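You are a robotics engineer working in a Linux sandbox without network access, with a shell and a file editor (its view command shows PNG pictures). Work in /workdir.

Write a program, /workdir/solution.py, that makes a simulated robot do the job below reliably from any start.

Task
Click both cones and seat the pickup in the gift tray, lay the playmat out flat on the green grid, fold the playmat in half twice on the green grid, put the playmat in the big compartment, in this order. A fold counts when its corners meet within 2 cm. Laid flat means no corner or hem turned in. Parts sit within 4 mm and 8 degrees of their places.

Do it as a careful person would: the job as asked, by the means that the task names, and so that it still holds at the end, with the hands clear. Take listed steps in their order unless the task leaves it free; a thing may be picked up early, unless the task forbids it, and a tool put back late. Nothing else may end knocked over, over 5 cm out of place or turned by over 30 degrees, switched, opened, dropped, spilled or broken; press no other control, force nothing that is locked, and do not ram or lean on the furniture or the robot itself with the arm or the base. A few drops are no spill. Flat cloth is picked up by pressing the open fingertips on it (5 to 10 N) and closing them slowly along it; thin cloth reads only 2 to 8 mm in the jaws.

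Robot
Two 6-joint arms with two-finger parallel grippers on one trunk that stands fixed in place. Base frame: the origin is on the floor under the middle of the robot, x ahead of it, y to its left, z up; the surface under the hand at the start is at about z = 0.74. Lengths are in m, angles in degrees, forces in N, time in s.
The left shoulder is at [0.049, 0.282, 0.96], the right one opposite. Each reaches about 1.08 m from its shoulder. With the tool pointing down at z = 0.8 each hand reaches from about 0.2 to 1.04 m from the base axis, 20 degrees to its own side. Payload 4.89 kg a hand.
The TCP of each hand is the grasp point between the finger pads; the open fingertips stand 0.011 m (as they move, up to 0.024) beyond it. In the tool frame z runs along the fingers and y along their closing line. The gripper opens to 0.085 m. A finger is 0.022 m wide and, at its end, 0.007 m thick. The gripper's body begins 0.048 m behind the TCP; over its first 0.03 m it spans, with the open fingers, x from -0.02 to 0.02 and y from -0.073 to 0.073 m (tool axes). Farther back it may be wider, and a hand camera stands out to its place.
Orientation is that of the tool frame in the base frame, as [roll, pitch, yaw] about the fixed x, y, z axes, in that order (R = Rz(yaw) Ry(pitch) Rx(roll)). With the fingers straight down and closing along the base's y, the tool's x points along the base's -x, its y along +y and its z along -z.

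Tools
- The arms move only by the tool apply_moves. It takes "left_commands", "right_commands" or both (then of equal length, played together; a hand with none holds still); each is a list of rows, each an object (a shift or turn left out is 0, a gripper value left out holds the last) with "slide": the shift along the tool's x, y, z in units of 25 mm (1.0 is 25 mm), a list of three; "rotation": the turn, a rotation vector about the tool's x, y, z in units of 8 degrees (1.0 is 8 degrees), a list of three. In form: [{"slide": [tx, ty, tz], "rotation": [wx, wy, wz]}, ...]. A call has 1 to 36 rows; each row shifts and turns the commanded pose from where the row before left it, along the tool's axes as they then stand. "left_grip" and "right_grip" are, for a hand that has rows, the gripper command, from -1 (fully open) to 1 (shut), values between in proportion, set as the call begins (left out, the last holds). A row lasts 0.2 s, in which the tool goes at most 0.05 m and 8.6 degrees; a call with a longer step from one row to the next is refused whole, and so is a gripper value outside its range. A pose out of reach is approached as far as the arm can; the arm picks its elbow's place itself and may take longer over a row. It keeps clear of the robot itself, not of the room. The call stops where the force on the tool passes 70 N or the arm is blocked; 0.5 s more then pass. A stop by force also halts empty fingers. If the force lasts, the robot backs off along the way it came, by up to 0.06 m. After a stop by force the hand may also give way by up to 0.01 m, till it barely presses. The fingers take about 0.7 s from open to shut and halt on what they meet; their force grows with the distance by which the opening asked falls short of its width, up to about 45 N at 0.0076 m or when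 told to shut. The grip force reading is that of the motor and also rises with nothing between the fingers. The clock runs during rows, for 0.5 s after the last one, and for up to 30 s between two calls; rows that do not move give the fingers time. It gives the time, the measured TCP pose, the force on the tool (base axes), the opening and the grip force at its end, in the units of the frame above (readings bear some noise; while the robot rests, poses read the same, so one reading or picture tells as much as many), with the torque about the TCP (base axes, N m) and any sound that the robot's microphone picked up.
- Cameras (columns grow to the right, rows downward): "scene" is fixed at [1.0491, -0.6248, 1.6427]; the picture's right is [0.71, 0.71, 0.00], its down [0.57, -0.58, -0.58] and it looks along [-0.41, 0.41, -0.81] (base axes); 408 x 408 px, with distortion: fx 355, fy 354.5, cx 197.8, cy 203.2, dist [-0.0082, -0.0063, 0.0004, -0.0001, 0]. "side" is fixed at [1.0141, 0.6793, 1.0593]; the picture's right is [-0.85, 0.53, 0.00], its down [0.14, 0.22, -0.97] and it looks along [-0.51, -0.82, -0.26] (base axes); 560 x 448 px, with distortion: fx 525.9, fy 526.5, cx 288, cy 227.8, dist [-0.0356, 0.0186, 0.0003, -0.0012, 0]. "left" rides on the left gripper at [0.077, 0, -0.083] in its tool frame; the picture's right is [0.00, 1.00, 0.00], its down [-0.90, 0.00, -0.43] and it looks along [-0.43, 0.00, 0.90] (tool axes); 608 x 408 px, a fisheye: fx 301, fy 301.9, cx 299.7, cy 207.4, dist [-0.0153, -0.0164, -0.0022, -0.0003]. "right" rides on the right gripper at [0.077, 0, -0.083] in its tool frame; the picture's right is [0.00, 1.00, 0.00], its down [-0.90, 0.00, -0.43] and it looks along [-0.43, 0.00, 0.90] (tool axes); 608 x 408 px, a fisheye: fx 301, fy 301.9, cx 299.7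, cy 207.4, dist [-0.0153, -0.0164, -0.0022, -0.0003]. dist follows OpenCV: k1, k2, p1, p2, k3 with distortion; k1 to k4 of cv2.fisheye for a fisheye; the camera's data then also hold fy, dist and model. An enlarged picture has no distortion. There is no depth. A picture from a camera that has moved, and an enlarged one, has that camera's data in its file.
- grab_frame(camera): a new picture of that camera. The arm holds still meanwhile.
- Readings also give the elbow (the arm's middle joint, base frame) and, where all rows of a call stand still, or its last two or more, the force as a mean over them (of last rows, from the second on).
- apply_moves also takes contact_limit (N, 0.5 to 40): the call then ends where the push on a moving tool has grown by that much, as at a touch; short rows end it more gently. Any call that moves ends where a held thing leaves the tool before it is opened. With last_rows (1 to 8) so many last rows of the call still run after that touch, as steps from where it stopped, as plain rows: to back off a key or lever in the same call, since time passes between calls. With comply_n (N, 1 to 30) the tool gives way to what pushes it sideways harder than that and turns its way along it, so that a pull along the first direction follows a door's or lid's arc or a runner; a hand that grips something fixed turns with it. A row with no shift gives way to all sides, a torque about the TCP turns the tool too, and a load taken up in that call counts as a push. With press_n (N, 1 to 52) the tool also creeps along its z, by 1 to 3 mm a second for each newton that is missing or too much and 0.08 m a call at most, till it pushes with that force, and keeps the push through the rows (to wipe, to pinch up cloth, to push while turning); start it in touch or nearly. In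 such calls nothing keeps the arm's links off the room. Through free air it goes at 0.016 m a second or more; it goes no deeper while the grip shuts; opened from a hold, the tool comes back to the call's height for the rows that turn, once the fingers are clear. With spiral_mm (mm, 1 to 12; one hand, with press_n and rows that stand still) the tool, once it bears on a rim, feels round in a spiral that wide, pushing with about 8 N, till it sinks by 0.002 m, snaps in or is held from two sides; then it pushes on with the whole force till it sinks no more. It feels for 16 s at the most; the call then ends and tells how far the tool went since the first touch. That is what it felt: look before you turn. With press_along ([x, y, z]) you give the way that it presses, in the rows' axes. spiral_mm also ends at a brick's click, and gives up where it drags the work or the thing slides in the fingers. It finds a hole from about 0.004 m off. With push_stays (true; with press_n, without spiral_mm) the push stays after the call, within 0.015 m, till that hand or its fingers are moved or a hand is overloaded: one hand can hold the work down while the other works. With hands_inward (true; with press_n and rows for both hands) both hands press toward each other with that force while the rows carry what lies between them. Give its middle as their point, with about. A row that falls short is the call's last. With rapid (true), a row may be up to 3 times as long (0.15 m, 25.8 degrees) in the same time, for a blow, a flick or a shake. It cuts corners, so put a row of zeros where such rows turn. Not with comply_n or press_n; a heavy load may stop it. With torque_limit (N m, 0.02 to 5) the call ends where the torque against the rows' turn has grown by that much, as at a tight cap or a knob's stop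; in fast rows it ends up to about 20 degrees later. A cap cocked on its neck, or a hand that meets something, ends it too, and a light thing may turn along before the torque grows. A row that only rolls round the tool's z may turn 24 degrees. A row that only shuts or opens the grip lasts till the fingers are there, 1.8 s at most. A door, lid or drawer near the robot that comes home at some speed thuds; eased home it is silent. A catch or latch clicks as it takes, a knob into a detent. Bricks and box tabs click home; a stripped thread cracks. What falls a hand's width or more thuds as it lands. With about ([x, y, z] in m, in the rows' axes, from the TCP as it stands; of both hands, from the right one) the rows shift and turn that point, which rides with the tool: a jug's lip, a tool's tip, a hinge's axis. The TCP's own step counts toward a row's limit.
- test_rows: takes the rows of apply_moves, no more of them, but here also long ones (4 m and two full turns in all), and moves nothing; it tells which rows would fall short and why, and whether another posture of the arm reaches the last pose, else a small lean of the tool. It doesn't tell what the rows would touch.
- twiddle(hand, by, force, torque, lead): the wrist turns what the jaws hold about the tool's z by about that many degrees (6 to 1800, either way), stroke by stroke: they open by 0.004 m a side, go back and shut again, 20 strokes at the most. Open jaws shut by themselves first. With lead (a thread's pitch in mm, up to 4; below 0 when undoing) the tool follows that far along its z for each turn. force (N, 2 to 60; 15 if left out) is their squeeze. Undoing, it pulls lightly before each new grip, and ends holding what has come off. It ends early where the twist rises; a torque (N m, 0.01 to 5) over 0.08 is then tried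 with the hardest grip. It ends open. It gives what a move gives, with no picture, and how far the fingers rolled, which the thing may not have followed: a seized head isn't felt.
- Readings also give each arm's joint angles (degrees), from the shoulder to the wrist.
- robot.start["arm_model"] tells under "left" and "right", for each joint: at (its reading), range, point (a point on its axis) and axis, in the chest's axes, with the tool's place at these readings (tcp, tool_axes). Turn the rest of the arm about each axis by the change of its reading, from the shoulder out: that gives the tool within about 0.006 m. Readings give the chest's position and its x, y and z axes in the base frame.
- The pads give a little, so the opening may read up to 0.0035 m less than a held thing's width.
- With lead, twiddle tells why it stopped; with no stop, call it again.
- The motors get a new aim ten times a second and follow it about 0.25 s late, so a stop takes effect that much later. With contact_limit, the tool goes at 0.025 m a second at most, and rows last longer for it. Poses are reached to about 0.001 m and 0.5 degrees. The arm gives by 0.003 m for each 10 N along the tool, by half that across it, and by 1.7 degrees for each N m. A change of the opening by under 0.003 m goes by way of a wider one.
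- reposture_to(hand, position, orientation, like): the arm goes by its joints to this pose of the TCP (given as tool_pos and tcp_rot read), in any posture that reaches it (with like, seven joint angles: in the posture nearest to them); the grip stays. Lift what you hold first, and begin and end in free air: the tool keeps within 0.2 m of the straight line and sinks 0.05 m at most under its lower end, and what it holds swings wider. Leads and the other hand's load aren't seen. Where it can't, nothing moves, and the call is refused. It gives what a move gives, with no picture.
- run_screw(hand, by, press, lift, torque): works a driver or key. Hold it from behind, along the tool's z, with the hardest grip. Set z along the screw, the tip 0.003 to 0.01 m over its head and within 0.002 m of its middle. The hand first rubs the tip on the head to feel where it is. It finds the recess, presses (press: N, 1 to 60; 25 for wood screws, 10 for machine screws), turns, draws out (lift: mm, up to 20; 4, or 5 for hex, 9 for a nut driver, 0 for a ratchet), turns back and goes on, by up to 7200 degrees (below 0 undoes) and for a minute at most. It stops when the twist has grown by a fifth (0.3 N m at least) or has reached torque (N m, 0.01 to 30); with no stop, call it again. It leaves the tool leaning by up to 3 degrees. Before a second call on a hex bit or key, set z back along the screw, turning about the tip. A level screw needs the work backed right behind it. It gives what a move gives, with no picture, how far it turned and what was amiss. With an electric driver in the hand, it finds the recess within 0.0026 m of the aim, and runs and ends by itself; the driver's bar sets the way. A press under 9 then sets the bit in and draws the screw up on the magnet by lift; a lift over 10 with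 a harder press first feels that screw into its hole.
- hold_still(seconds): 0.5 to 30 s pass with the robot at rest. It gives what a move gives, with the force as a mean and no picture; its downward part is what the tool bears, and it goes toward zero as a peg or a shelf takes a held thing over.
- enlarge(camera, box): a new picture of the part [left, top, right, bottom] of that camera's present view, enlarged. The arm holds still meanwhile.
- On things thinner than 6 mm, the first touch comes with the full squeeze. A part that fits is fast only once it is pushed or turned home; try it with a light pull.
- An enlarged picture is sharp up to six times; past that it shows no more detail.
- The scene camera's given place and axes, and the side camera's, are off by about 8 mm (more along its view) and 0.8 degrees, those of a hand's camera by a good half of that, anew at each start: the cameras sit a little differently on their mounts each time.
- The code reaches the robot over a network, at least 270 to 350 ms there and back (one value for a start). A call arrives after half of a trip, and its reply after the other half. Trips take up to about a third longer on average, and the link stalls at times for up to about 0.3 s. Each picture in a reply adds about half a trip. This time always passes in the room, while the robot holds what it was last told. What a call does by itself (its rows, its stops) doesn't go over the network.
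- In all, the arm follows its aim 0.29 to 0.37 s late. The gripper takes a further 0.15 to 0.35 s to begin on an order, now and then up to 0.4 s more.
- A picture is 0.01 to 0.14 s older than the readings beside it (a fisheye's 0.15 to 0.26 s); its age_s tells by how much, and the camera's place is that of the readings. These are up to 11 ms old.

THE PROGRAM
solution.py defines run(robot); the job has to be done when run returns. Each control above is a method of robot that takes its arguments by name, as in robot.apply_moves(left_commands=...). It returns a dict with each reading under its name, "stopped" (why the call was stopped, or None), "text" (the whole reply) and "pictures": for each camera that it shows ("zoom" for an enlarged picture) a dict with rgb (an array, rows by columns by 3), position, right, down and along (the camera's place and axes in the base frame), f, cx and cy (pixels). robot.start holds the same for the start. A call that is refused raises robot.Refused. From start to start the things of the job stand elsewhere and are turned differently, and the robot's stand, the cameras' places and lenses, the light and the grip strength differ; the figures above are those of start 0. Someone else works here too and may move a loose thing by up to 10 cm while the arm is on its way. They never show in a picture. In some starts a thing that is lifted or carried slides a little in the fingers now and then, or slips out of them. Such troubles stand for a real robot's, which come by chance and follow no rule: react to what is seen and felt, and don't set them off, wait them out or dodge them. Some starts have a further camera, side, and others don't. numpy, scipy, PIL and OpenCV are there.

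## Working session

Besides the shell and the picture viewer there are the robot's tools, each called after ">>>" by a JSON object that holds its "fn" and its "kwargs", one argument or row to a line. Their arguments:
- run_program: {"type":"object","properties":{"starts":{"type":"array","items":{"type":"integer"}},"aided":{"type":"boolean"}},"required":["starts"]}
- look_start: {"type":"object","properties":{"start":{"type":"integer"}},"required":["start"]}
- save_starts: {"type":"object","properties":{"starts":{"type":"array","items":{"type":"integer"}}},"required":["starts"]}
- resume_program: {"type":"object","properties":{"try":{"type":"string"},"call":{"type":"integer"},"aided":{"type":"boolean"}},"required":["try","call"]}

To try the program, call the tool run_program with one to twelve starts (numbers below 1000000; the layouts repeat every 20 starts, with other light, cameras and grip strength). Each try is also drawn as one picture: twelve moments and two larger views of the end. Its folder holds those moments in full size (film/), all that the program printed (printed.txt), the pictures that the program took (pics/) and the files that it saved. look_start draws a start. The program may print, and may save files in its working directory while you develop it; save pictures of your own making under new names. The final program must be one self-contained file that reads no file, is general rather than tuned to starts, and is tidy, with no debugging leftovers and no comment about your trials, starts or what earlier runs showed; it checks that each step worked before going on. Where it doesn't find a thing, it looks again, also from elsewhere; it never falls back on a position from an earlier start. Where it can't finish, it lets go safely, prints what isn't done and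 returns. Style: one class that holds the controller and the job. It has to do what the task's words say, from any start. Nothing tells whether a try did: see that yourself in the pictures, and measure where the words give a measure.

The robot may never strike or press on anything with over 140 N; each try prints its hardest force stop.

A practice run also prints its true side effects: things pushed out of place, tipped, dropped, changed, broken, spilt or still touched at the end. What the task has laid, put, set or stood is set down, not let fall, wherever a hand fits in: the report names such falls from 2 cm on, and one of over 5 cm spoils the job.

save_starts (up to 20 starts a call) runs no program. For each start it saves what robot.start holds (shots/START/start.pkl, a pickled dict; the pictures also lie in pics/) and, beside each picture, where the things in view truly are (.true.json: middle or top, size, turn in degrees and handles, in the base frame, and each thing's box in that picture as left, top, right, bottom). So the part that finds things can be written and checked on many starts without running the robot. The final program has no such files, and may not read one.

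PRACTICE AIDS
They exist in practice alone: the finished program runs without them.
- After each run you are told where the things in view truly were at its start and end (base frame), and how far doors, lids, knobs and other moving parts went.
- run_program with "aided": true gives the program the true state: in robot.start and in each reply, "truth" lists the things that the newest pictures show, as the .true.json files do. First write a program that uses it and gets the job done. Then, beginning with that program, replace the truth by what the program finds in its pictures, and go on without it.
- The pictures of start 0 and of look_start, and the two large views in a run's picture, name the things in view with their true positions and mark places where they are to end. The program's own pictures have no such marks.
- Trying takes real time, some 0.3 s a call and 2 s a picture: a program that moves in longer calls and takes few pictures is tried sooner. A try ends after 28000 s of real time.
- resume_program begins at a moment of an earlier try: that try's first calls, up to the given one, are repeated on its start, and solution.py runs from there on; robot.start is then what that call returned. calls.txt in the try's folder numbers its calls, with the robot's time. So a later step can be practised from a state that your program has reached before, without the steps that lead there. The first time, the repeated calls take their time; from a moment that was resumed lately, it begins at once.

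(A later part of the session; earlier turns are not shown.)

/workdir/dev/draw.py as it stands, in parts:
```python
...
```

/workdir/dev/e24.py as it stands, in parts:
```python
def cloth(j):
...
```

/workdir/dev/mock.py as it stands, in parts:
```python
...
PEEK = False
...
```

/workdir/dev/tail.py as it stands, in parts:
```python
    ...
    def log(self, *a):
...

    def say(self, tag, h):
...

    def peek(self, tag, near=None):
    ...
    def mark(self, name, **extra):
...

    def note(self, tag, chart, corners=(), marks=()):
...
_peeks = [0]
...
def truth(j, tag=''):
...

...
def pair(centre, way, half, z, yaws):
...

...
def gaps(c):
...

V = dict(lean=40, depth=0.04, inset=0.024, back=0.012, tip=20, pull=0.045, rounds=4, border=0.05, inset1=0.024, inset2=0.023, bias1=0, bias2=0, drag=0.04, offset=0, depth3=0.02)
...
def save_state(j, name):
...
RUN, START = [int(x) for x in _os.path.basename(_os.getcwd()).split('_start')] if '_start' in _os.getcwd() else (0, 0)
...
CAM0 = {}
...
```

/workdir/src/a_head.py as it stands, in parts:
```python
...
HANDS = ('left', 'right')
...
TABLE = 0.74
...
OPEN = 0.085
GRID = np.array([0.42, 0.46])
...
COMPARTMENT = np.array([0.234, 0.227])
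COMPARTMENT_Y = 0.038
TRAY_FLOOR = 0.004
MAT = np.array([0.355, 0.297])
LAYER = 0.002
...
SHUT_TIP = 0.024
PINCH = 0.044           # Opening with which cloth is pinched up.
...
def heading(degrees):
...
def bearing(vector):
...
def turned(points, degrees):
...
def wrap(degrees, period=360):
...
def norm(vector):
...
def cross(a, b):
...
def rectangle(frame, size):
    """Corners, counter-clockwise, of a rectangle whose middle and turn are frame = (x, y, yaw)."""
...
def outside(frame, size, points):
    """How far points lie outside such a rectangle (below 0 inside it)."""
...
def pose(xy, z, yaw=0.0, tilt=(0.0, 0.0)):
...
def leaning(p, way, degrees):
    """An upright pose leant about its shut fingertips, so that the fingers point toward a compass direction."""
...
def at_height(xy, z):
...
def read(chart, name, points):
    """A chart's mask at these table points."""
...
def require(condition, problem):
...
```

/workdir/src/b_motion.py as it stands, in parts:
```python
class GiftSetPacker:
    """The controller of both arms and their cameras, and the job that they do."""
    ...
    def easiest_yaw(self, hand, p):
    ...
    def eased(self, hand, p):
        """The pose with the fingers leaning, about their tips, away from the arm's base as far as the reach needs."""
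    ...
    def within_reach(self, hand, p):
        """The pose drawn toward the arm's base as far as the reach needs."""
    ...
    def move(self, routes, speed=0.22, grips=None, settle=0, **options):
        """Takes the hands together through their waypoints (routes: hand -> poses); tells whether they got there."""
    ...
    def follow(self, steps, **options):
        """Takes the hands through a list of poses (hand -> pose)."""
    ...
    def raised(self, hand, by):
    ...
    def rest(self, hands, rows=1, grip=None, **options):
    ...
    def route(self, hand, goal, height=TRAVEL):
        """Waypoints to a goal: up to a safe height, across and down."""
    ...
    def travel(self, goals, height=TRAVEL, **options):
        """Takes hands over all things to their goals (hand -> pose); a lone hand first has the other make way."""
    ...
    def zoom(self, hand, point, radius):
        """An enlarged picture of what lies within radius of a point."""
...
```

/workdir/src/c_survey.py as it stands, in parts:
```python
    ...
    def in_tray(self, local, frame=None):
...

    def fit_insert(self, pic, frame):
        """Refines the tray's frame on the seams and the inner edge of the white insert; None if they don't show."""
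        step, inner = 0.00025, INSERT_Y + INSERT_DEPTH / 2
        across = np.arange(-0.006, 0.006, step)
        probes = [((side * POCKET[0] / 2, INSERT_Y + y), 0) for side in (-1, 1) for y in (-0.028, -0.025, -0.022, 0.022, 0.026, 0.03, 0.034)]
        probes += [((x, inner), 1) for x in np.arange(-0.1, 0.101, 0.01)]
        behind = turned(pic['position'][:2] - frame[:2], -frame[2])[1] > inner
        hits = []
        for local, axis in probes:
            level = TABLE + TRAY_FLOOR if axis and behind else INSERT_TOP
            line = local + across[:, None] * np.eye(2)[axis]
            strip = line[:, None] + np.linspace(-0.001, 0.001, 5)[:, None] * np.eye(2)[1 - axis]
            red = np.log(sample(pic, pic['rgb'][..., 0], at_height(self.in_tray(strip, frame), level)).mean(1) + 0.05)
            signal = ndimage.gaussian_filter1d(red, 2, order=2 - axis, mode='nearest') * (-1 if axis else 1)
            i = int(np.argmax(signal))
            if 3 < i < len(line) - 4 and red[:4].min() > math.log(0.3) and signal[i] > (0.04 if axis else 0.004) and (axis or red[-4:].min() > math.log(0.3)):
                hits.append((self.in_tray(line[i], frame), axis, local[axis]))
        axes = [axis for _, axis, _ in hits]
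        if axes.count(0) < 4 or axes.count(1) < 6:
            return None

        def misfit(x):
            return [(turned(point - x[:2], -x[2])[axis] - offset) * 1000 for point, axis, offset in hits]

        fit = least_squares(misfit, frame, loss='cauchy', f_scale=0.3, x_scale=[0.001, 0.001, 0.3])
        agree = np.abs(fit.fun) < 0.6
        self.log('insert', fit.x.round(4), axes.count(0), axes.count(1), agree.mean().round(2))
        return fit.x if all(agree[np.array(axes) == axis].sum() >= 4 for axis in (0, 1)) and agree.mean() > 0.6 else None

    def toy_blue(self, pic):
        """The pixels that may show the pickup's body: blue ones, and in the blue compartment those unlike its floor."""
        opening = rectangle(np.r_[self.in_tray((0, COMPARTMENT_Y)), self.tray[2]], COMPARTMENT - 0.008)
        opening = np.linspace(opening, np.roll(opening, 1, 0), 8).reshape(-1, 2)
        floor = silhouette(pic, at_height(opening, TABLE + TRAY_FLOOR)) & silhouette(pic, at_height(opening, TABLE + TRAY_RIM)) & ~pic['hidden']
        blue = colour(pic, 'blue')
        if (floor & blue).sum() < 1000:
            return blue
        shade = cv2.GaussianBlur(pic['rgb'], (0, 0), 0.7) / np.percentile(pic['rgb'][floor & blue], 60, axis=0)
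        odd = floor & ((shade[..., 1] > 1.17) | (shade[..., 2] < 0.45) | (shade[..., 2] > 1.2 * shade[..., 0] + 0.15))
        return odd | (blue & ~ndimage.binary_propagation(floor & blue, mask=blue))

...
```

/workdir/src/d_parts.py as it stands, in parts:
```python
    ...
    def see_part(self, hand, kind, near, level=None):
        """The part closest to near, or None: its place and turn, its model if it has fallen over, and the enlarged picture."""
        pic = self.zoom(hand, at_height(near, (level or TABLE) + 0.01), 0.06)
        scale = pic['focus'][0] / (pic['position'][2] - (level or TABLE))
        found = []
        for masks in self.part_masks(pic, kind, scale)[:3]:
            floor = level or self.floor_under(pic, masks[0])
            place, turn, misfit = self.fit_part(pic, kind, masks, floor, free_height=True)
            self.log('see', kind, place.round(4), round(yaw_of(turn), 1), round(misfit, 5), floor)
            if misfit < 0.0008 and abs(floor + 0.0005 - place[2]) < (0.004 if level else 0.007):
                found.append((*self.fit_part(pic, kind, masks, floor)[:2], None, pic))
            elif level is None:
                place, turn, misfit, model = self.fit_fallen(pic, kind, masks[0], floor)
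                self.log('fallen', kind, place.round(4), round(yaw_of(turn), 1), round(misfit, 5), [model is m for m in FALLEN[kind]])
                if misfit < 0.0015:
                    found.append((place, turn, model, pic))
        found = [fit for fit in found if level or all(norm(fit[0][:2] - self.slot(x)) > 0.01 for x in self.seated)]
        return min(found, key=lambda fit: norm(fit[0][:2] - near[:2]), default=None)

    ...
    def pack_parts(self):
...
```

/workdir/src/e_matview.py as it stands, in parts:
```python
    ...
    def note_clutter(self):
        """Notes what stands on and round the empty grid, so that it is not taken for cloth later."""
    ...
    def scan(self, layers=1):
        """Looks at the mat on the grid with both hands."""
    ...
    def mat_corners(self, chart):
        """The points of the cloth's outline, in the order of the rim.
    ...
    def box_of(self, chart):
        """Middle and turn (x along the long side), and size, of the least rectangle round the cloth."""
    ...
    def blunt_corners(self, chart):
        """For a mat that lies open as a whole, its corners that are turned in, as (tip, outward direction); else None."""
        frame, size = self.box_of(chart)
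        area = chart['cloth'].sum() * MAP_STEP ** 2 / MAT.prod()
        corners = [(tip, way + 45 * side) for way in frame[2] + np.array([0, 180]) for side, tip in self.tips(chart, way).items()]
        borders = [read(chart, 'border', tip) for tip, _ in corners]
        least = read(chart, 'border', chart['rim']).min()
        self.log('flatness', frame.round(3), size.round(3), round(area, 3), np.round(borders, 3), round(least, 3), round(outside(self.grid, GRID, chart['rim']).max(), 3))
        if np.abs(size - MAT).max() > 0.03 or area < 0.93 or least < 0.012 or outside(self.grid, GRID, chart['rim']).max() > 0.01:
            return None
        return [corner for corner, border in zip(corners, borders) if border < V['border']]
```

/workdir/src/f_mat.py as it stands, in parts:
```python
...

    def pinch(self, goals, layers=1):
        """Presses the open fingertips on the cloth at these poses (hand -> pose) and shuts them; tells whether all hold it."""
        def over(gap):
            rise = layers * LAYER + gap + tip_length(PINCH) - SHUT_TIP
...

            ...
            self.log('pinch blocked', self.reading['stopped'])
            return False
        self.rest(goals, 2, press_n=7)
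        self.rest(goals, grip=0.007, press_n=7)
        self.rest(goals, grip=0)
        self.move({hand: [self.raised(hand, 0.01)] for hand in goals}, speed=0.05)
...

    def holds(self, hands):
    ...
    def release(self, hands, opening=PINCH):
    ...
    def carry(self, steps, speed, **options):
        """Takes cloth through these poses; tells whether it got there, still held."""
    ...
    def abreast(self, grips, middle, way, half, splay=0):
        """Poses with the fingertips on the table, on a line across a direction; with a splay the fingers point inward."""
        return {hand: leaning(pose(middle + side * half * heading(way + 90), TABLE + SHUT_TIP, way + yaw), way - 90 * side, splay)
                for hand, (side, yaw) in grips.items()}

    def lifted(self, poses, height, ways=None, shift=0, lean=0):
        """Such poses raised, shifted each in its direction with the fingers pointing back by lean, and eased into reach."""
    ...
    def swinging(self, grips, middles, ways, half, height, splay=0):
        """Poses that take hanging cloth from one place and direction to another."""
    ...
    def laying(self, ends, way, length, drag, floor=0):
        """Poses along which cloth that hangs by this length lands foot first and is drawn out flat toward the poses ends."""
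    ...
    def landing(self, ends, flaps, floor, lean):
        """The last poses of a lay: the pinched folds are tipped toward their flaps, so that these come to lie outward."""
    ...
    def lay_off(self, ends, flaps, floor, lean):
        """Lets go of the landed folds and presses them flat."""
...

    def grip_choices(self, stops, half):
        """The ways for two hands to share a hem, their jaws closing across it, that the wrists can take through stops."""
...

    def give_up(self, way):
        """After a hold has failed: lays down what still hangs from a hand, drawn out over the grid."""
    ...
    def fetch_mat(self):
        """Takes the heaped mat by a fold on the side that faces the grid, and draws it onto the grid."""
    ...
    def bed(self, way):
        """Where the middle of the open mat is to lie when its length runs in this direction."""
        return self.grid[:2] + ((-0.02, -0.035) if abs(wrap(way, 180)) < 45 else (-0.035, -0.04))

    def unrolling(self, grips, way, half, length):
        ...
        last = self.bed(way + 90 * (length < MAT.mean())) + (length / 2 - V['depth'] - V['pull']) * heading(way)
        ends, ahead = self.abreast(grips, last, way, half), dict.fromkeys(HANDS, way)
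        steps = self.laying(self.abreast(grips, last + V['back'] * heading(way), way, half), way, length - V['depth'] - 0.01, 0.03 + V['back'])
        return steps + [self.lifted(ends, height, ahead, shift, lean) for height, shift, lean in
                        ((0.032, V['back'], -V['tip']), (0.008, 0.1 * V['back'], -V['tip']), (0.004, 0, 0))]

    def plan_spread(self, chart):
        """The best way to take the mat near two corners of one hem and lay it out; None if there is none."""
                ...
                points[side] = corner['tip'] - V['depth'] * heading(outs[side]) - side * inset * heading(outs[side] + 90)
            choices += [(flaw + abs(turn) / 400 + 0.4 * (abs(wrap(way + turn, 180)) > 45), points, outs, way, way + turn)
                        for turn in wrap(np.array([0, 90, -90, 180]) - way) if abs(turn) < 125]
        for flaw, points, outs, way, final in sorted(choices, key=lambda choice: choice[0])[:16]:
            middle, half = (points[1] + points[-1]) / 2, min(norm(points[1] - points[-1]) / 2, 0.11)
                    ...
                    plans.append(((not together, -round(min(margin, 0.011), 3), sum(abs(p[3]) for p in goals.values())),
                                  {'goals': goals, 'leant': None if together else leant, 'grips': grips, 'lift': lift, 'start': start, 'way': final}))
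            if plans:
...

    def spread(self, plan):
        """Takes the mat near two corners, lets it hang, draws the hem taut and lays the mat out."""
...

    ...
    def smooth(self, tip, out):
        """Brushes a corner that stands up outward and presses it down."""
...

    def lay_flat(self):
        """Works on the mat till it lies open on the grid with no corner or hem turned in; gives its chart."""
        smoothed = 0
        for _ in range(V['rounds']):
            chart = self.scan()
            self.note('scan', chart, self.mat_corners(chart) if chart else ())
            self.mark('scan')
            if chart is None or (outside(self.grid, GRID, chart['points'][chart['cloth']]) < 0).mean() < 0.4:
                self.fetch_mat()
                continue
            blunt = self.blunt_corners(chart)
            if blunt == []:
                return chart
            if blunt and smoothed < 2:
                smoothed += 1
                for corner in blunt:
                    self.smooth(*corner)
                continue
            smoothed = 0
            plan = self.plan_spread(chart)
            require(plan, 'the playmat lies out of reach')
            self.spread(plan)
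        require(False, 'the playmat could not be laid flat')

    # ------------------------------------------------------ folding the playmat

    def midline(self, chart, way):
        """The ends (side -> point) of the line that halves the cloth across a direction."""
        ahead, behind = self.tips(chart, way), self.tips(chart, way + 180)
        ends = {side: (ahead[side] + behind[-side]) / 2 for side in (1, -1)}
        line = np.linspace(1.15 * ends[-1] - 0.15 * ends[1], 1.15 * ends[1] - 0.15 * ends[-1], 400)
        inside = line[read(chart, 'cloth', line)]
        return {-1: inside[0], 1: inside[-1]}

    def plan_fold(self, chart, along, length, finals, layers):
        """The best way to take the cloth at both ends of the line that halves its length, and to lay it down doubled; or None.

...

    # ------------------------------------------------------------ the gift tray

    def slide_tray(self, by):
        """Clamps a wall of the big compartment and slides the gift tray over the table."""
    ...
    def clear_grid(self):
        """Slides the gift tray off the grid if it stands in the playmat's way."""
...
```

View /tmp/a.png

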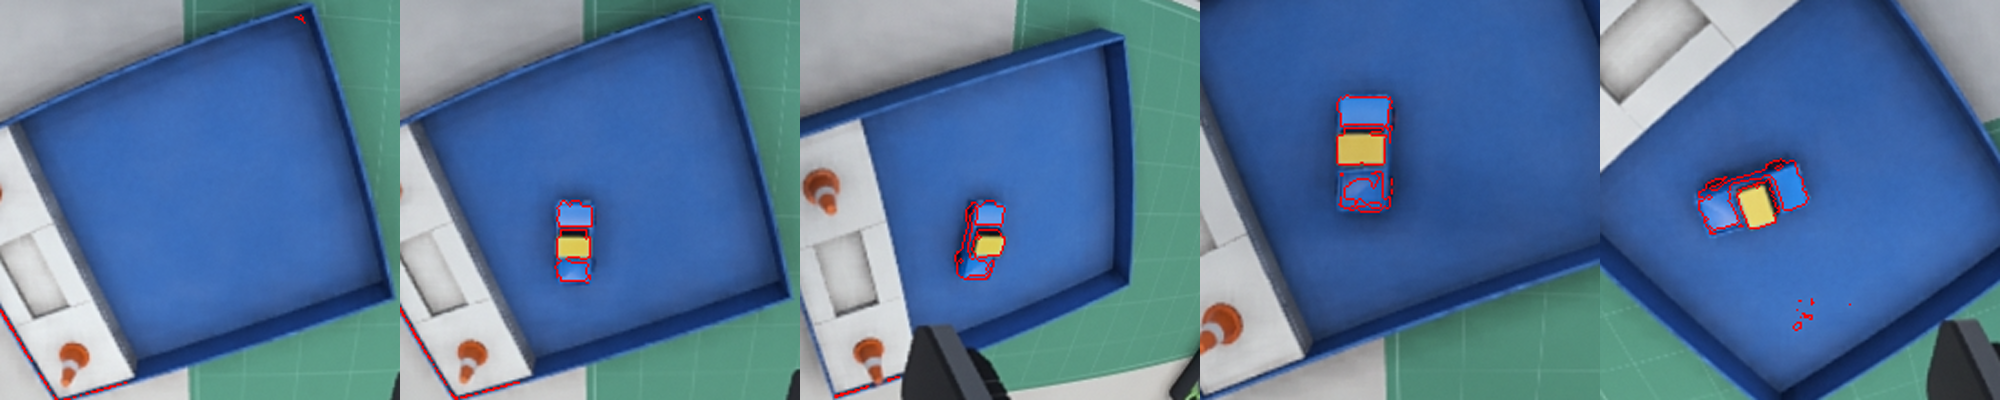

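```bash
cd /workdir; cp src/f_mat.py dev/f_mat_039.txt; python3 - <<'E'
p='src/d_parts.py'; s=open(p).read()
s=s.replace('''            if misfit < 0.0008 and abs(floor + 0.0005 - place[2]) < (0.004 if level else 0.007):
''','''            faint = kind == 'pickup' and outside(self.compartment(), COMPARTMENT, place) < 0
            if misfit < 0.002 if faint else misfit < 0.0008 and abs(floor + 0.0005 - place[2]) < (0.004 if level else 0.007):
''')
open(p,'w').write(s)
p='src/c_survey.py'; s=open(p).read()
s=s.replace("rectangle(np.r_[self.in_tray((0, COMPARTMENT_Y)), self.tray[2]], COMPARTMENT - 0.008)","rectangle(self.compartment(), COMPARTMENT - 0.008)")
s=s.replace('''    def fit_insert(self''','''    def compartment(self):
        return np.r_[self.in_tray((0, COMPARTMENT_Y)), self.tray[2]]

    def fit_insert(self''')
open(p,'w').write(s)

p='src/f_mat.py'; s=open(p).read()
s=s.replace("def pinch(self, goals, layers=1):","def pinch(self, goals, layers=1, force=7):")
s=s.replace('''        self.rest(goals, 2, press_n=7)
        self.rest(goals, grip=0.007, press_n=7)
''','''        self.rest(goals, 2, press_n=force)
        self.rest(goals, grip=0.004 + 0.003 * layers, press_n=force)
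''')
s=s.replace('''    def grip_choices(self''','''    def plan_strokes(self, strokes):
        """Poses in which the shut fingertips begin and end two strokes, each (from, to); None if the hands can't make them."""
        strokes = sorted(strokes, key=lambda stroke: -stroke[0][1])
        for splay, order in itertools.product((0, 10, 20, 30), (strokes, strokes[::-1])):
            if order[0][0][1] < order[1][0][1] - 0.06:
                continue
            choices = []
            for hand, stroke, other in zip(HANDS, order, order[::-1]):
                inward, easiest = bearing(other[0] - stroke[0]), self.easiest_yaw(hand, stroke[0])
                yaw = easiest + wrap(inward + 90 - easiest, 180)
                choices.append([[self.eased(hand, leaning(pose(xy, TABLE + SHUT_TIP, yaw + turn), inward, splay)) for xy in stroke]
                                for turn in (0, math.copysign(180, easiest - yaw))])
            for left, right in itertools.product(*choices):
                steps = [{'left': a, 'right': b} for a, b in zip(left, right)]
                if self.margin(steps) > 0.008:
                    return steps
        return None

    def rub(self, strokes, force, layers=1):
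        """Presses the shut fingertips of both hands on the cloth and draws them along; a stroke of no length holds it down."""
        steps = self.plan_strokes(strokes)
        self.log('rub', np.round(strokes, 3).tolist(), steps and {hand: p[3:].round() for hand, p in steps[0].items()})
        if steps is None:
            return False
        over = [{hand: p + [0, 0, layers * LAYER + gap + 0.011 * math.sin(math.radians(norm(p[4:]))), 0, 0, 0] for hand, p in steps[0].items()}
                for gap in (0.03, 0.002)]
        routes = {hand: self.route(hand, p, TABLE + 0.1) for hand, p in over[0].items()}
        down = self.move(routes, grips=dict.fromkeys(HANDS, 0.003), settle=2) and self.follow(over[1:], speed=0.07)
        if down:
            self.rest(HANDS, 2, press_n=force)
            self.move({hand: [self.aim[hand] + steps[1][hand] - steps[0][hand]] for hand in HANDS}, speed=0.04, press_n=force, settle=1)
            for hand in HANDS: self.say('rubbed', hand)
        self.move({hand: [self.raised(hand, 0.06)] for hand in HANDS}, speed=0.12)
        return down

    def grip_choices(self''')
s=s.replace("((-0.02, -0.035) if abs","((-0.005, -0.035) if abs")
s=s.replace('''        ends, ahead = self.abreast(grips, last, way, half), dict.fromkeys(HANDS, way)
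        steps = self.laying(self.abreast(grips, last + V['back'] * heading(way), way, half), way, length - V['depth'] - 0.01, 0.03 + V['back'])
        return steps + [self.lifted(ends, height, ahead, shift, lean) for height, shift, lean in
                        ((0.032, V['back'], -V['tip']), (0.008, 0.1 * V['back'], -V['tip']), (0.004, 0, 0))]
''','''        ends, ahead = self.abreast(grips, last, way, half, 14 * (half < 0.085)), dict.fromkeys(HANDS, way)
        steps = self.laying(ends, way, length - V['depth'] - 0.01, 0.03)
        return steps + [self.lifted(ends, height, ahead, 0, lean) for height, lean in ((0.032, -25), (0.008, -25), (0.004, 0))]
''')
s=s.replace("wrap(way + turn, 180)) > 45), points, outs, way, way + turn)","wrap(way + turn, 180)) > 45), pair, points, outs, way, way + turn)")
s=s.replace("for flaw, points, outs, way, final in sorted","for flaw, pair, points, outs, way, final in sorted")
s=s.replace("{'goals': goals, 'leant'","{'pair': pair, 'goals': goals, 'leant'")
s=s.replace('''    def spread(self, plan):''','''    def open_hem(self, pair):
        """Draws two corners apart, so that the pleats in the hem between them come out."""
        line = pair[1]['tip'] - pair[-1]['tip']
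        along, short = line / norm(line), MAT[1] + 0.008 - norm(line)
        aside = np.clip((self.bed(0) - (pair[1]['tip'] + pair[-1]['tip']) / 2) @ along, -short / 2, short / 2)
        strokes = []
        for side, corner in pair.items():
            at = corner['tip'] + 0.024 * heading(corner['ways'][0] + wrap(corner['ways'][1] - corner['ways'][0]) / 2)
            strokes.append((at, at + (aside + side * short / 2) * along + 0.012 * turned(along, -90)))
        return self.rub(strokes, 4)

    def tauten(self, chart):
        """Holds the open mat down in its middle and wipes each corner outward."""
        frame, _ = self.box_of(chart)
        tips = [tip for way in frame[2] + np.array([0, 180]) for tip in self.tips(chart, way).values()]
        for tip in sorted(tips, key=lambda tip: (tip[1] < frame[1], -tip[0])):
            out = (tip - frame[:2]) / norm(tip - frame[:2])
            self.rub([(frame[:2], frame[:2]), (tip - 0.032 * out, frame[:2] + (norm(MAT) / 2 + 0.014) * out)], V['wipe'])

    def square(self, chart):
        """Draws the ends of the shorter diagonal to where they belong; tells whether that was needed."""
        frame, _ = self.box_of(chart)
        ahead, behind = self.tips(chart, frame[2]), self.tips(chart, frame[2] + 180)
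        tips = np.array([behind[1], ahead[-1], ahead[1], behind[-1]])
        ideal = rectangle(np.zeros(3), MAT + 0.004)
        middle = tips.mean(0)
        ideal = middle + turned(ideal, math.degrees(math.atan2(cross(ideal, tips - middle).sum(), (ideal * (tips - middle)).sum())))
        errors = norm(ideal - tips)
        self.log('square', (errors * 1000).round())
        if errors.max() < 0.008:
            return False
        first = int(errors[1::2].max() > errors[::2].max())
        strokes = []
        for tip, goal in zip(tips[first::2], ideal[first::2]):
            inward = (middle - tip) / norm(middle - tip)
            strokes.append((tip + 0.028 * inward, goal + 0.025 * inward))
        return self.rub(strokes, V['wipe'])

    def spread(self, plan):''')
a=s.index("    def lay_flat(self):"); b=s.index("    # ------------------------------------------------------ folding")
s=s[:a]+'''    def lay_flat(self):
        """Works on the mat till it lies open on the grid with no corner or hem turned in; gives its chart."""
        done, spreads = [], 0
        while spreads <= V['rounds']:
            chart = self.scan()
            self.note('scan', chart, self.mat_corners(chart) if chart else ())
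            self.mark('scan')
            if chart is None or (outside(self.grid, GRID, chart['points'][chart['cloth']]) < 0).mean() < 0.4:
                self.fetch_mat()
                spreads += 1
                continue
            blunt = self.blunt_corners(chart)
            if blunt is not None:
                if V['iron'] == 'wipe' and not done.count('wipe'):
                    done.append('wipe')
                    self.tauten(chart)
                elif blunt and done.count('smooth') < 2 and len(done) >= 2 * (V['iron'] != 'wipe'):
                    done.append('smooth')
                    for corner in blunt:
                        self.smooth(*corner)
                elif done.count('square') < (2 if V['iron'] == 'wipe' else 4) and self.square(chart):
                    done.append('square')
                else:
                    return chart
                continue
            plan = self.plan_spread(chart)
            require(plan, 'the playmat lies out of reach')
            if norm(plan['pair'][1]['tip'] - plan['pair'][-1]['tip']) < MAT[1] - 0.025 and done.count('open') < 2 and self.open_hem(plan['pair']):
                done.append('open')
                continue
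            done, spreads = [], spreads + 1
            if spreads <= V['rounds']:
                self.spread(plan)
        require(False, 'the playmat could not be laid flat')

'''+s[b:]
a=s.index("    def plan_fold(self"); b=s.index("    # ------------------------------------------------------------ the gift tray")
s=s[:a]+'''    def bow(self, chart, way):
        """How far the middle of the hem that faces this direction stands out beyond its corners."""
        tips = self.tips(chart, way)
        line = (tips[1] + tips[-1]) / 2 + np.arange(-0.04, 0.04, 0.0005)[:, None] * heading(way)
        return read(chart, 'cloth', line).sum() * 0.0005 - 0.04

    def plan_fold(self, chart, alongs, length, finals, layers, closed=None):
        """The best way to take the cloth at both ends of the line that halves its length, and to lay it down doubled; or None.

        alongs lists, best first, the directions of the half that is to end below, and finals the directions in which the crease may
        end with the places of the doubled cloth. If the cloth is double already, closed is the direction of its crease.
        """
        hang = (length - PINCH) / 2
        for (final, centre), way in itertools.product(finals, alongs):
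            plans = []
            ends = self.midline(chart, way)
            way += wrap(bearing(ends[1] - ends[-1]) - 90 - way)
            final = way + wrap(final - way)
            if abs(final - way) > 115:
                continue
            loose = 0 if closed is None else -1 if wrap(closed - way) > 0 else 1
            ends = {side: end - side * (V['insetN'] if side == loose else 0.024) * heading(way + 90) for side, end in ends.items()}
            middle, half = (ends[1] + ends[-1]) / 2 - V['bias%d' % layers] * heading(way), norm(ends[1] - ends[-1]) / 2
            crease, ahead = centre + (length / 4 - 0.02) * heading(final), dict.fromkeys(HANDS, final)
            start = crease - (hang + V['drag']) * heading(final)
            for least in (0, 8, 16):
                splay = {side: max(least, V['splayN'] * (side == loose)) for side in (1, -1)}
                for grips in self.grip_choices([(middle, way), (start, final), (crease, final)], half):
                    goals, last = self.abreast(grips, middle, way, half, splay), self.abreast(grips, crease, final, half + 0.001, splay)
                    lift = [self.lifted(goals, 0.6 * hang)] + self.swinging(grips, (middle, start), (way, final), half + 0.001, hang + 0.03, splay)
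                    lay = self.laying(last, final, hang, V['drag']) + self.landing(last, ahead, layers * LAYER, V['lean'] * (layers == 1))
                    margin = self.margin([goals])
                    if margin > 0:
                        margin = min(margin, self.margin(lift + lay))
                    if margin > 0:
                        plans.append(((-round(min(margin, 0.01), 3), least, sum(abs(p[3]) for p in goals.values())),
                                      {'goals': goals, 'lift': lift, 'lay': lay, 'ends': last, 'from': way, 'way': final,
                                       'crease': crease, 'half': half, 'loose': loose}))
            if plans:
                best = min(plans, key=lambda plan: plan[0])
                self.log('fold plan', round(best[1]['from']), round(best[1]['way']), best[0])
                return best[1]
        return None

    def fold(self, plan, layers):
        """Lifts the cloth by its middle, so that its halves hang together, and lays it down; tells whether that went through."""
        if not (self.pinch(plan['goals'], layers, 7 if layers == 1 else V['force2']) and self.peek('pinched') and self.carry(plan['lift'], 0.15, settle=3)
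                and self.peek('hang') and self.carry(plan['lay'], 0.1) and self.peek('laid')):
            return self.give_up(plan['way'])
        if layers == 1:
            self.lay_off(plan['ends'], dict.fromkeys(HANDS, plan['way']), layers * LAYER, V['lean'])
        else:
            self.rest(HANDS, 2, press_n=3)
            self.move({hand: [self.raised(hand, 0.004)] for hand in HANDS}, speed=0.05)
            self.release(HANDS, 0.024)
            self.peek('standing', 'right')
        return True

    def fold_once(self, chart):
        x, y = self.grid[:2]
        along = self.box_of(chart)[0][2]
        alongs = sorted((along, along + 180), key=lambda way: -self.bow(chart, way))
        self.log('bows', np.round(alongs), [round(self.bow(chart, way), 4) for way in alongs])
        finals = [(way, np.array([x - 0.04, y + shift])) for way in (90, -90, 180, 0) for shift in (-0.03, 0.0, -0.06)]
        plan = self.plan_fold(chart, alongs, MAT[0], finals, 1)
        require(plan, 'the playmat lies out of reach for folding')
        return plan if self.fold(plan, 1) else None

    def fold_again(self, chart, first):
        x, y = self.grid[:2]
        finals = [(way, np.array([x + ahead, y + shift])) for way, ahead in ((180, -0.04), (0, -0.04)) for shift in (-0.03, 0.02, -0.08)]
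        plan = self.plan_fold(chart, (first + 90, first - 90), MAT[1], finals, 2, first)
        require(plan, 'the playmat lies out of reach for folding')
        return plan if self.fold(plan, 2) else None

    def stow(self, fold):
        """Takes the folded mat by its last crease, which still stands up, and lays it in the big compartment."""
        hand, length, way, side = 'right', MAT[1] / 2, fold['way'], -fold['loose']
        offset, tilt = side * V['offset'], V['tilt']
        at = fold['crease'] + offset * heading(way + 90)
        hang = (length - 0.02) * math.cos(math.radians(tilt)) + (MAT[0] / 4 + abs(offset)) * math.sin(math.radians(tilt))

        def held(xy, height, way, share, yaw):
            return {hand: self.eased(hand, leaning(pose(xy, TABLE + SHUT_TIP + height, way + yaw), way - 90 * side, share * tilt))}

        plans = []
        for final, yaw in itertools.product(way + wrap(self.tray[2] - way, 90) + np.array([0, -90, 90]), (90, -90, 270, -270, 450, -450)):
            end, drag = self.compartment()[:2] + (length / 2 - 0.02) * heading(final) + offset * heading(final + 90), final + side * tilt
            goals, ends, ahead = held(at, 0, way, 0, yaw), held(end, 0, final, 0, yaw), {hand: final}
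            back = heading(way + side * tilt)
            steps = [held(at - run * hang * back, rise * hang, way + side * tilt * rise, rise, yaw) for run, rise in ((0.05, 0.3), (0.35, 0.75))]
            count = 2 + int(abs(final - way) / 20)
            steps += [held(xy, hang + 0.075, turn + side * tilt, 1, yaw) for xy, turn in
                      zip(np.linspace(at - 0.6 * hang * back, end - 0.9 * hang * heading(drag), count), np.linspace(way, final, count))]
            steps += [held(end - run * hang * heading(drag), TRAY_FLOOR + 0.005 + rise * hang, final + side * tilt * rise, rise, yaw)
                      for rise, run in ((1.05, 1.02), (0.95, 0.95), (0.7, 0.58), (0.4, 0.25))]
            steps += self.landing(ends, ahead, TRAY_FLOOR + 3 * LAYER, 25)
            if self.margin([goals] + steps) > 0:
                plans.append((abs(wrap(drag - 180)) + abs(goals[hand][3] - self.easiest_yaw(hand, goals[hand])) / 4, len(plans), goals, ends, ahead, steps))
        require(plans, 'the folded playmat lies out of reach')
        *_, goals, ends, ahead, steps = min(plans)
        self.travel(self.lifted(goals, 0.05), grips={hand: 0.04}, settle=1)
        self.follow([self.lifted(goals, 0.008)], speed=0.06, settle=1)
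        self.rest([hand], grip=0)
        self.say('regripped', hand)
        self.peek('regripped', hand)
        if not (self.holds([hand]) and self.carry(steps[:3], 0.12, settle=2) and self.peek('carried') and self.carry(steps[3:-6], 0.14, settle=2)
                and self.carry(steps[-6:], 0.1) and self.peek('laid')):
            return False
        self.lay_off(ends, ahead, TRAY_FLOOR + 3 * LAYER, 25)
        return True

'''+s[b:]
s=s.replace('''        return {hand: leaning(pose(middle + side * half * heading(way + 90), TABLE + SHUT_TIP, way + yaw), way - 90 * side, splay)
''','''        splay = splay if isinstance(splay, dict) else {1: splay, -1: splay}
        return {hand: leaning(pose(middle + side * half * heading(way + 90), TABLE + SHUT_TIP, way + yaw), way - 90 * side, splay[side])
''')
open(p,'w').write(s)
p='src/e_matview.py'; s=open(p).read()
s=s.replace("np.abs(size - MAT).max() > 0.03 or area < 0.93 or least < 0.012 or outside(self.grid, GRID, chart['rim']).max() > 0.01","np.abs(size - MAT).max() > 0.045 or area < 0.85 or min(borders) < 0.03")
open(p,'w').write(s)
E
cat > dev/e34.py <<'E'
ORDER = [20, 22, 23, 24, 26, 27, 28, 29, 33, 36, 38, 39]

def finish(j):
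    if norm(j.home[:2] - j.tray[:2]) > 0.02:
        j.slide_tray(j.home[:2] - j.tray[:2])
    j.travel({'right': j.within_reach('right', pose(j.in_tray((0, 0.02)) - [0.05, 0], TABLE + 0.26))}, settle=1, grips={'right': OPEN})
    pic = j.zoom('right', at_height(j.in_tray((0, 0.02)), TABLE), 0.19)
    cv2.imwrite('x_99_end.png', (pic['rgb'][..., ::-1] * 255).astype(np.uint8))
    c = truth(j, 'end')
    print('END gaps', gaps(c), 'in tray', turned(c[:, :2] - j.tray[:2], -j.tray[2]).round(3).tolist())

def edge_shots(j, c, tag):
    for k, p in enumerate([(c[0] + c[1]) / 2, c.mean(0), (c[2] + c[3]) / 2]):
        pic = j.zoom('right', at_height(p, TABLE), 0.06)
        cv2.imwrite(f'x_{_peeks[0]:02d}_{tag}{k}.png', (pic['rgb'][..., ::-1] * 255).astype(np.uint8))

@logged
def run(robot):
    global CAMS, PEEK
    CAMS = list(robot.start['pictures'])
    CAM0.update(robot.start['pictures'])
    n = ORDER.index(START)
    V.update(iron=('wipe', 'square')[n % 2], wipe=3, rounds=2, pull=0.04, bias1=0.002, align=(n // 2) % 2)
    V.update([dict(splayN=16, insetN=0.012, force2=7), dict(splayN=8, insetN=0.012, force2=12), dict(splayN=0, insetN=0.022, force2=18)][n % 3])
    V.update([dict(offset=0.068, tilt=35), dict(offset=0.035, tilt=18), dict(offset=0, tilt=0)][n // 4])
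    print('VARIANT', V)
    j = GiftSetPacker(robot)
    try:
        j.pack_parts()
    except RuntimeError as e:
        print('RIGID FAILED', e)
    save_state(j, 'rigid')
    j.home = j.tray.copy()
    j.clear_grid()
    j.note_clutter()
    j.fetch_mat()
    ch = j.lay_flat()
    before = truth(j, 'flat')
    plan = j.fold_once(ch)
    if not plan:
        print('FOLD FAILED'); return
    ch = j.scan(2)
    j.note('fold1', ch); j.mark('fold1', way=plan['way'])
    c = truth(j, 'fold1')
    edge_shots(j, c, 'edge')
    ahead = before[:, :2] @ heading(plan['from'])
    pairs = [sorted(pair, key=lambda k: ahead[k]) for pair in ((0, 1), (2, 3))]
    print('TOP', ['ABCD'[t] for t, b in pairs])
    if V['align'] and max(norm(c[t] - c[b]) for t, b in pairs) < 0.06:
        middle = ch['points'][ch['cloth']].mean(0)
        strokes = []
        for t, b in pairs:
            at = c[t, :2] + 0.017 * (heading(plan['way']) + np.sign((middle - c[t, :2]) @ heading(plan['way'] + 90)) * heading(plan['way'] + 90))
            strokes.append((at, at + (c[b] - c[t])[:2]))
        j.rub(strokes, 2, 2)
        ch = j.scan(2)
        j.note('aligned', ch); j.mark('aligned', way=plan['way'])
        edge_shots(j, truth(j, 'aligned'), 'edge')
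    plan = j.fold_again(ch, plan['way'])
    if not plan:
        print('FOLD 2 FAILED'); return
    ch = j.scan(3)
    j.note('fold2', ch); j.mark('fold2', plan=plan)
    print('STOW', j.stow(plan))
    finish(j)
E
cat dev/build.sh dev/mock.py dev/t21.py
```

```text
#!/bin/bash
cd /workdir; cat src/[a-y]_*.py dev/tail.py dev/draw.py "$@" > solution.py; python3 -m py_compile solution.py
"""Dry run of cloth code: kinematic robot, stored charts."""
import sys, re, time, pickle, os
os.makedirs('/tmp/mock', exist_ok=True)
src = open('/workdir/solution.py').read()
exec(src)
PEEK = False
def stored(run, tag, k):
    m = list(re.finditer(r'pic (\d+) ' + tag, open(f'/workdir/runs/{run}/log.txt').read()))[k]
    n = int(m.group(1)); pics = []
    for i in (n - 1, n):
        d = pickle.load(open(f'/workdir/runs/{run}/p{i:03d}.pkl', 'rb'))
        j = GiftSetPacker.__new__(GiftSetPacker); vars(j).update(d['state']); j.reading = d['reading']
        pics.append(_dev(j, d['hand'], d['raw']))
    if getattr(j, 'clutter', None) is None: j.clutter = np.zeros((661, 701), bool)
    return j, j.chart(pics, TABLE + 0.002)
class Mock:
    Refused = RuntimeError
    def __init__(self, j):
        self.n = 0; self.r = dict(j.reading)
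        self.p = {h: (j.aim[h][:3].copy(), attitude(j.aim[h])) for h in HANDS}
    def apply_moves(self, **kw):
        self.n += 1
        for h in HANDS:
            rows = kw.get(h + '_commands')
            if not rows: continue
            assert len(rows) <= 36
            p, R = self.p[h]
            for row in rows:
                assert norm(np.array(row['slide'])) * 0.025 <= 0.05 and norm(np.array(row['rotation'])) * 8 <= 8.6, row
                p = p + R.apply(np.array(row['slide']) * 0.025); R = R * Rotation.from_rotvec(np.array(row['rotation']) * 8, degrees=True)
            stop = None
            self.p[h] = p, R
            self.r[h + '_tool_pos'] = p.tolist(); self.r[h + '_tcp_rot'] = R.as_euler('xyz', degrees=True).tolist()
            if h + '_grip' in kw: self.r[h + '_gripper_width'] = max((1 - kw[h + '_grip']) / 2 * OPEN, 0.0025)
        self.r.update(clock=self.r['clock'] + 0.2 * len(rows or kw.get('left_commands')) + 0.9, stopped=None, text='')
        return dict(self.r)
def mocked(j):
    j.robot = Mock(j); return j
os.chdir('/tmp/mock')
exec(open('/workdir/dev/mock.py').read())
GiftSetPacker.say=lambda *a: None
for s in (20,22,23,24,26,27,28,29,33,36,38,39):
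    for k in (0,1):
        j,ch=stored(f'038_start{s}','scan',k); mocked(j); t=time.time()
        plan=j.plan_spread(ch); print(s,k,round(time.time()-t,1),plan and plan['grips'], plan and j.spread(plan))
        cv2.imwrite(f'/tmp/start{s}_{k}.png',draw(ch,j.mat_corners(ch),None,[p[:2] for p in plan['goals'].values()] if plan else []))
for s in (20,23,24,26,39):
    j,ch=stored(f'038_start{s}','scan',-1); mocked(j)
    charts=[stored(f'038_start{s}',tag,0)[1] for tag in ('fold1','fold2')]
    j.scan=lambda n: charts.pop(0); j.note=j.mark=lambda *a,**k: None
    t=time.time()
    try: r=j.fold_twice(ch); print(s, round(time.time()-t,1), r[1:], j.stow(*r))
    except RuntimeError as e: print(s,e)
```

```bash
cd /workdir; ls; wc -l src/*.py dev/tail.py dev/e34.py dev/mock.py; cat dev/build.sh
```

```text
__pycache__
dev
pics
runs
shots
solution.py
src
src_bak_033
start0
view
   323 src/a_head.py
   242 src/b_motion.py
   214 src/c_survey.py
   387 src/d_parts.py
    96 src/e_matview.py
   504 src/f_mat.py
   185 dev/tail.py
    65 dev/e34.py
    39 dev/mock.py
  2055 total
#!/bin/bash
cd /workdir; cat src/[a-y]_*.py dev/tail.py dev/draw.py "$@" > solution.py; python3 -m py_compile solution.py
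```

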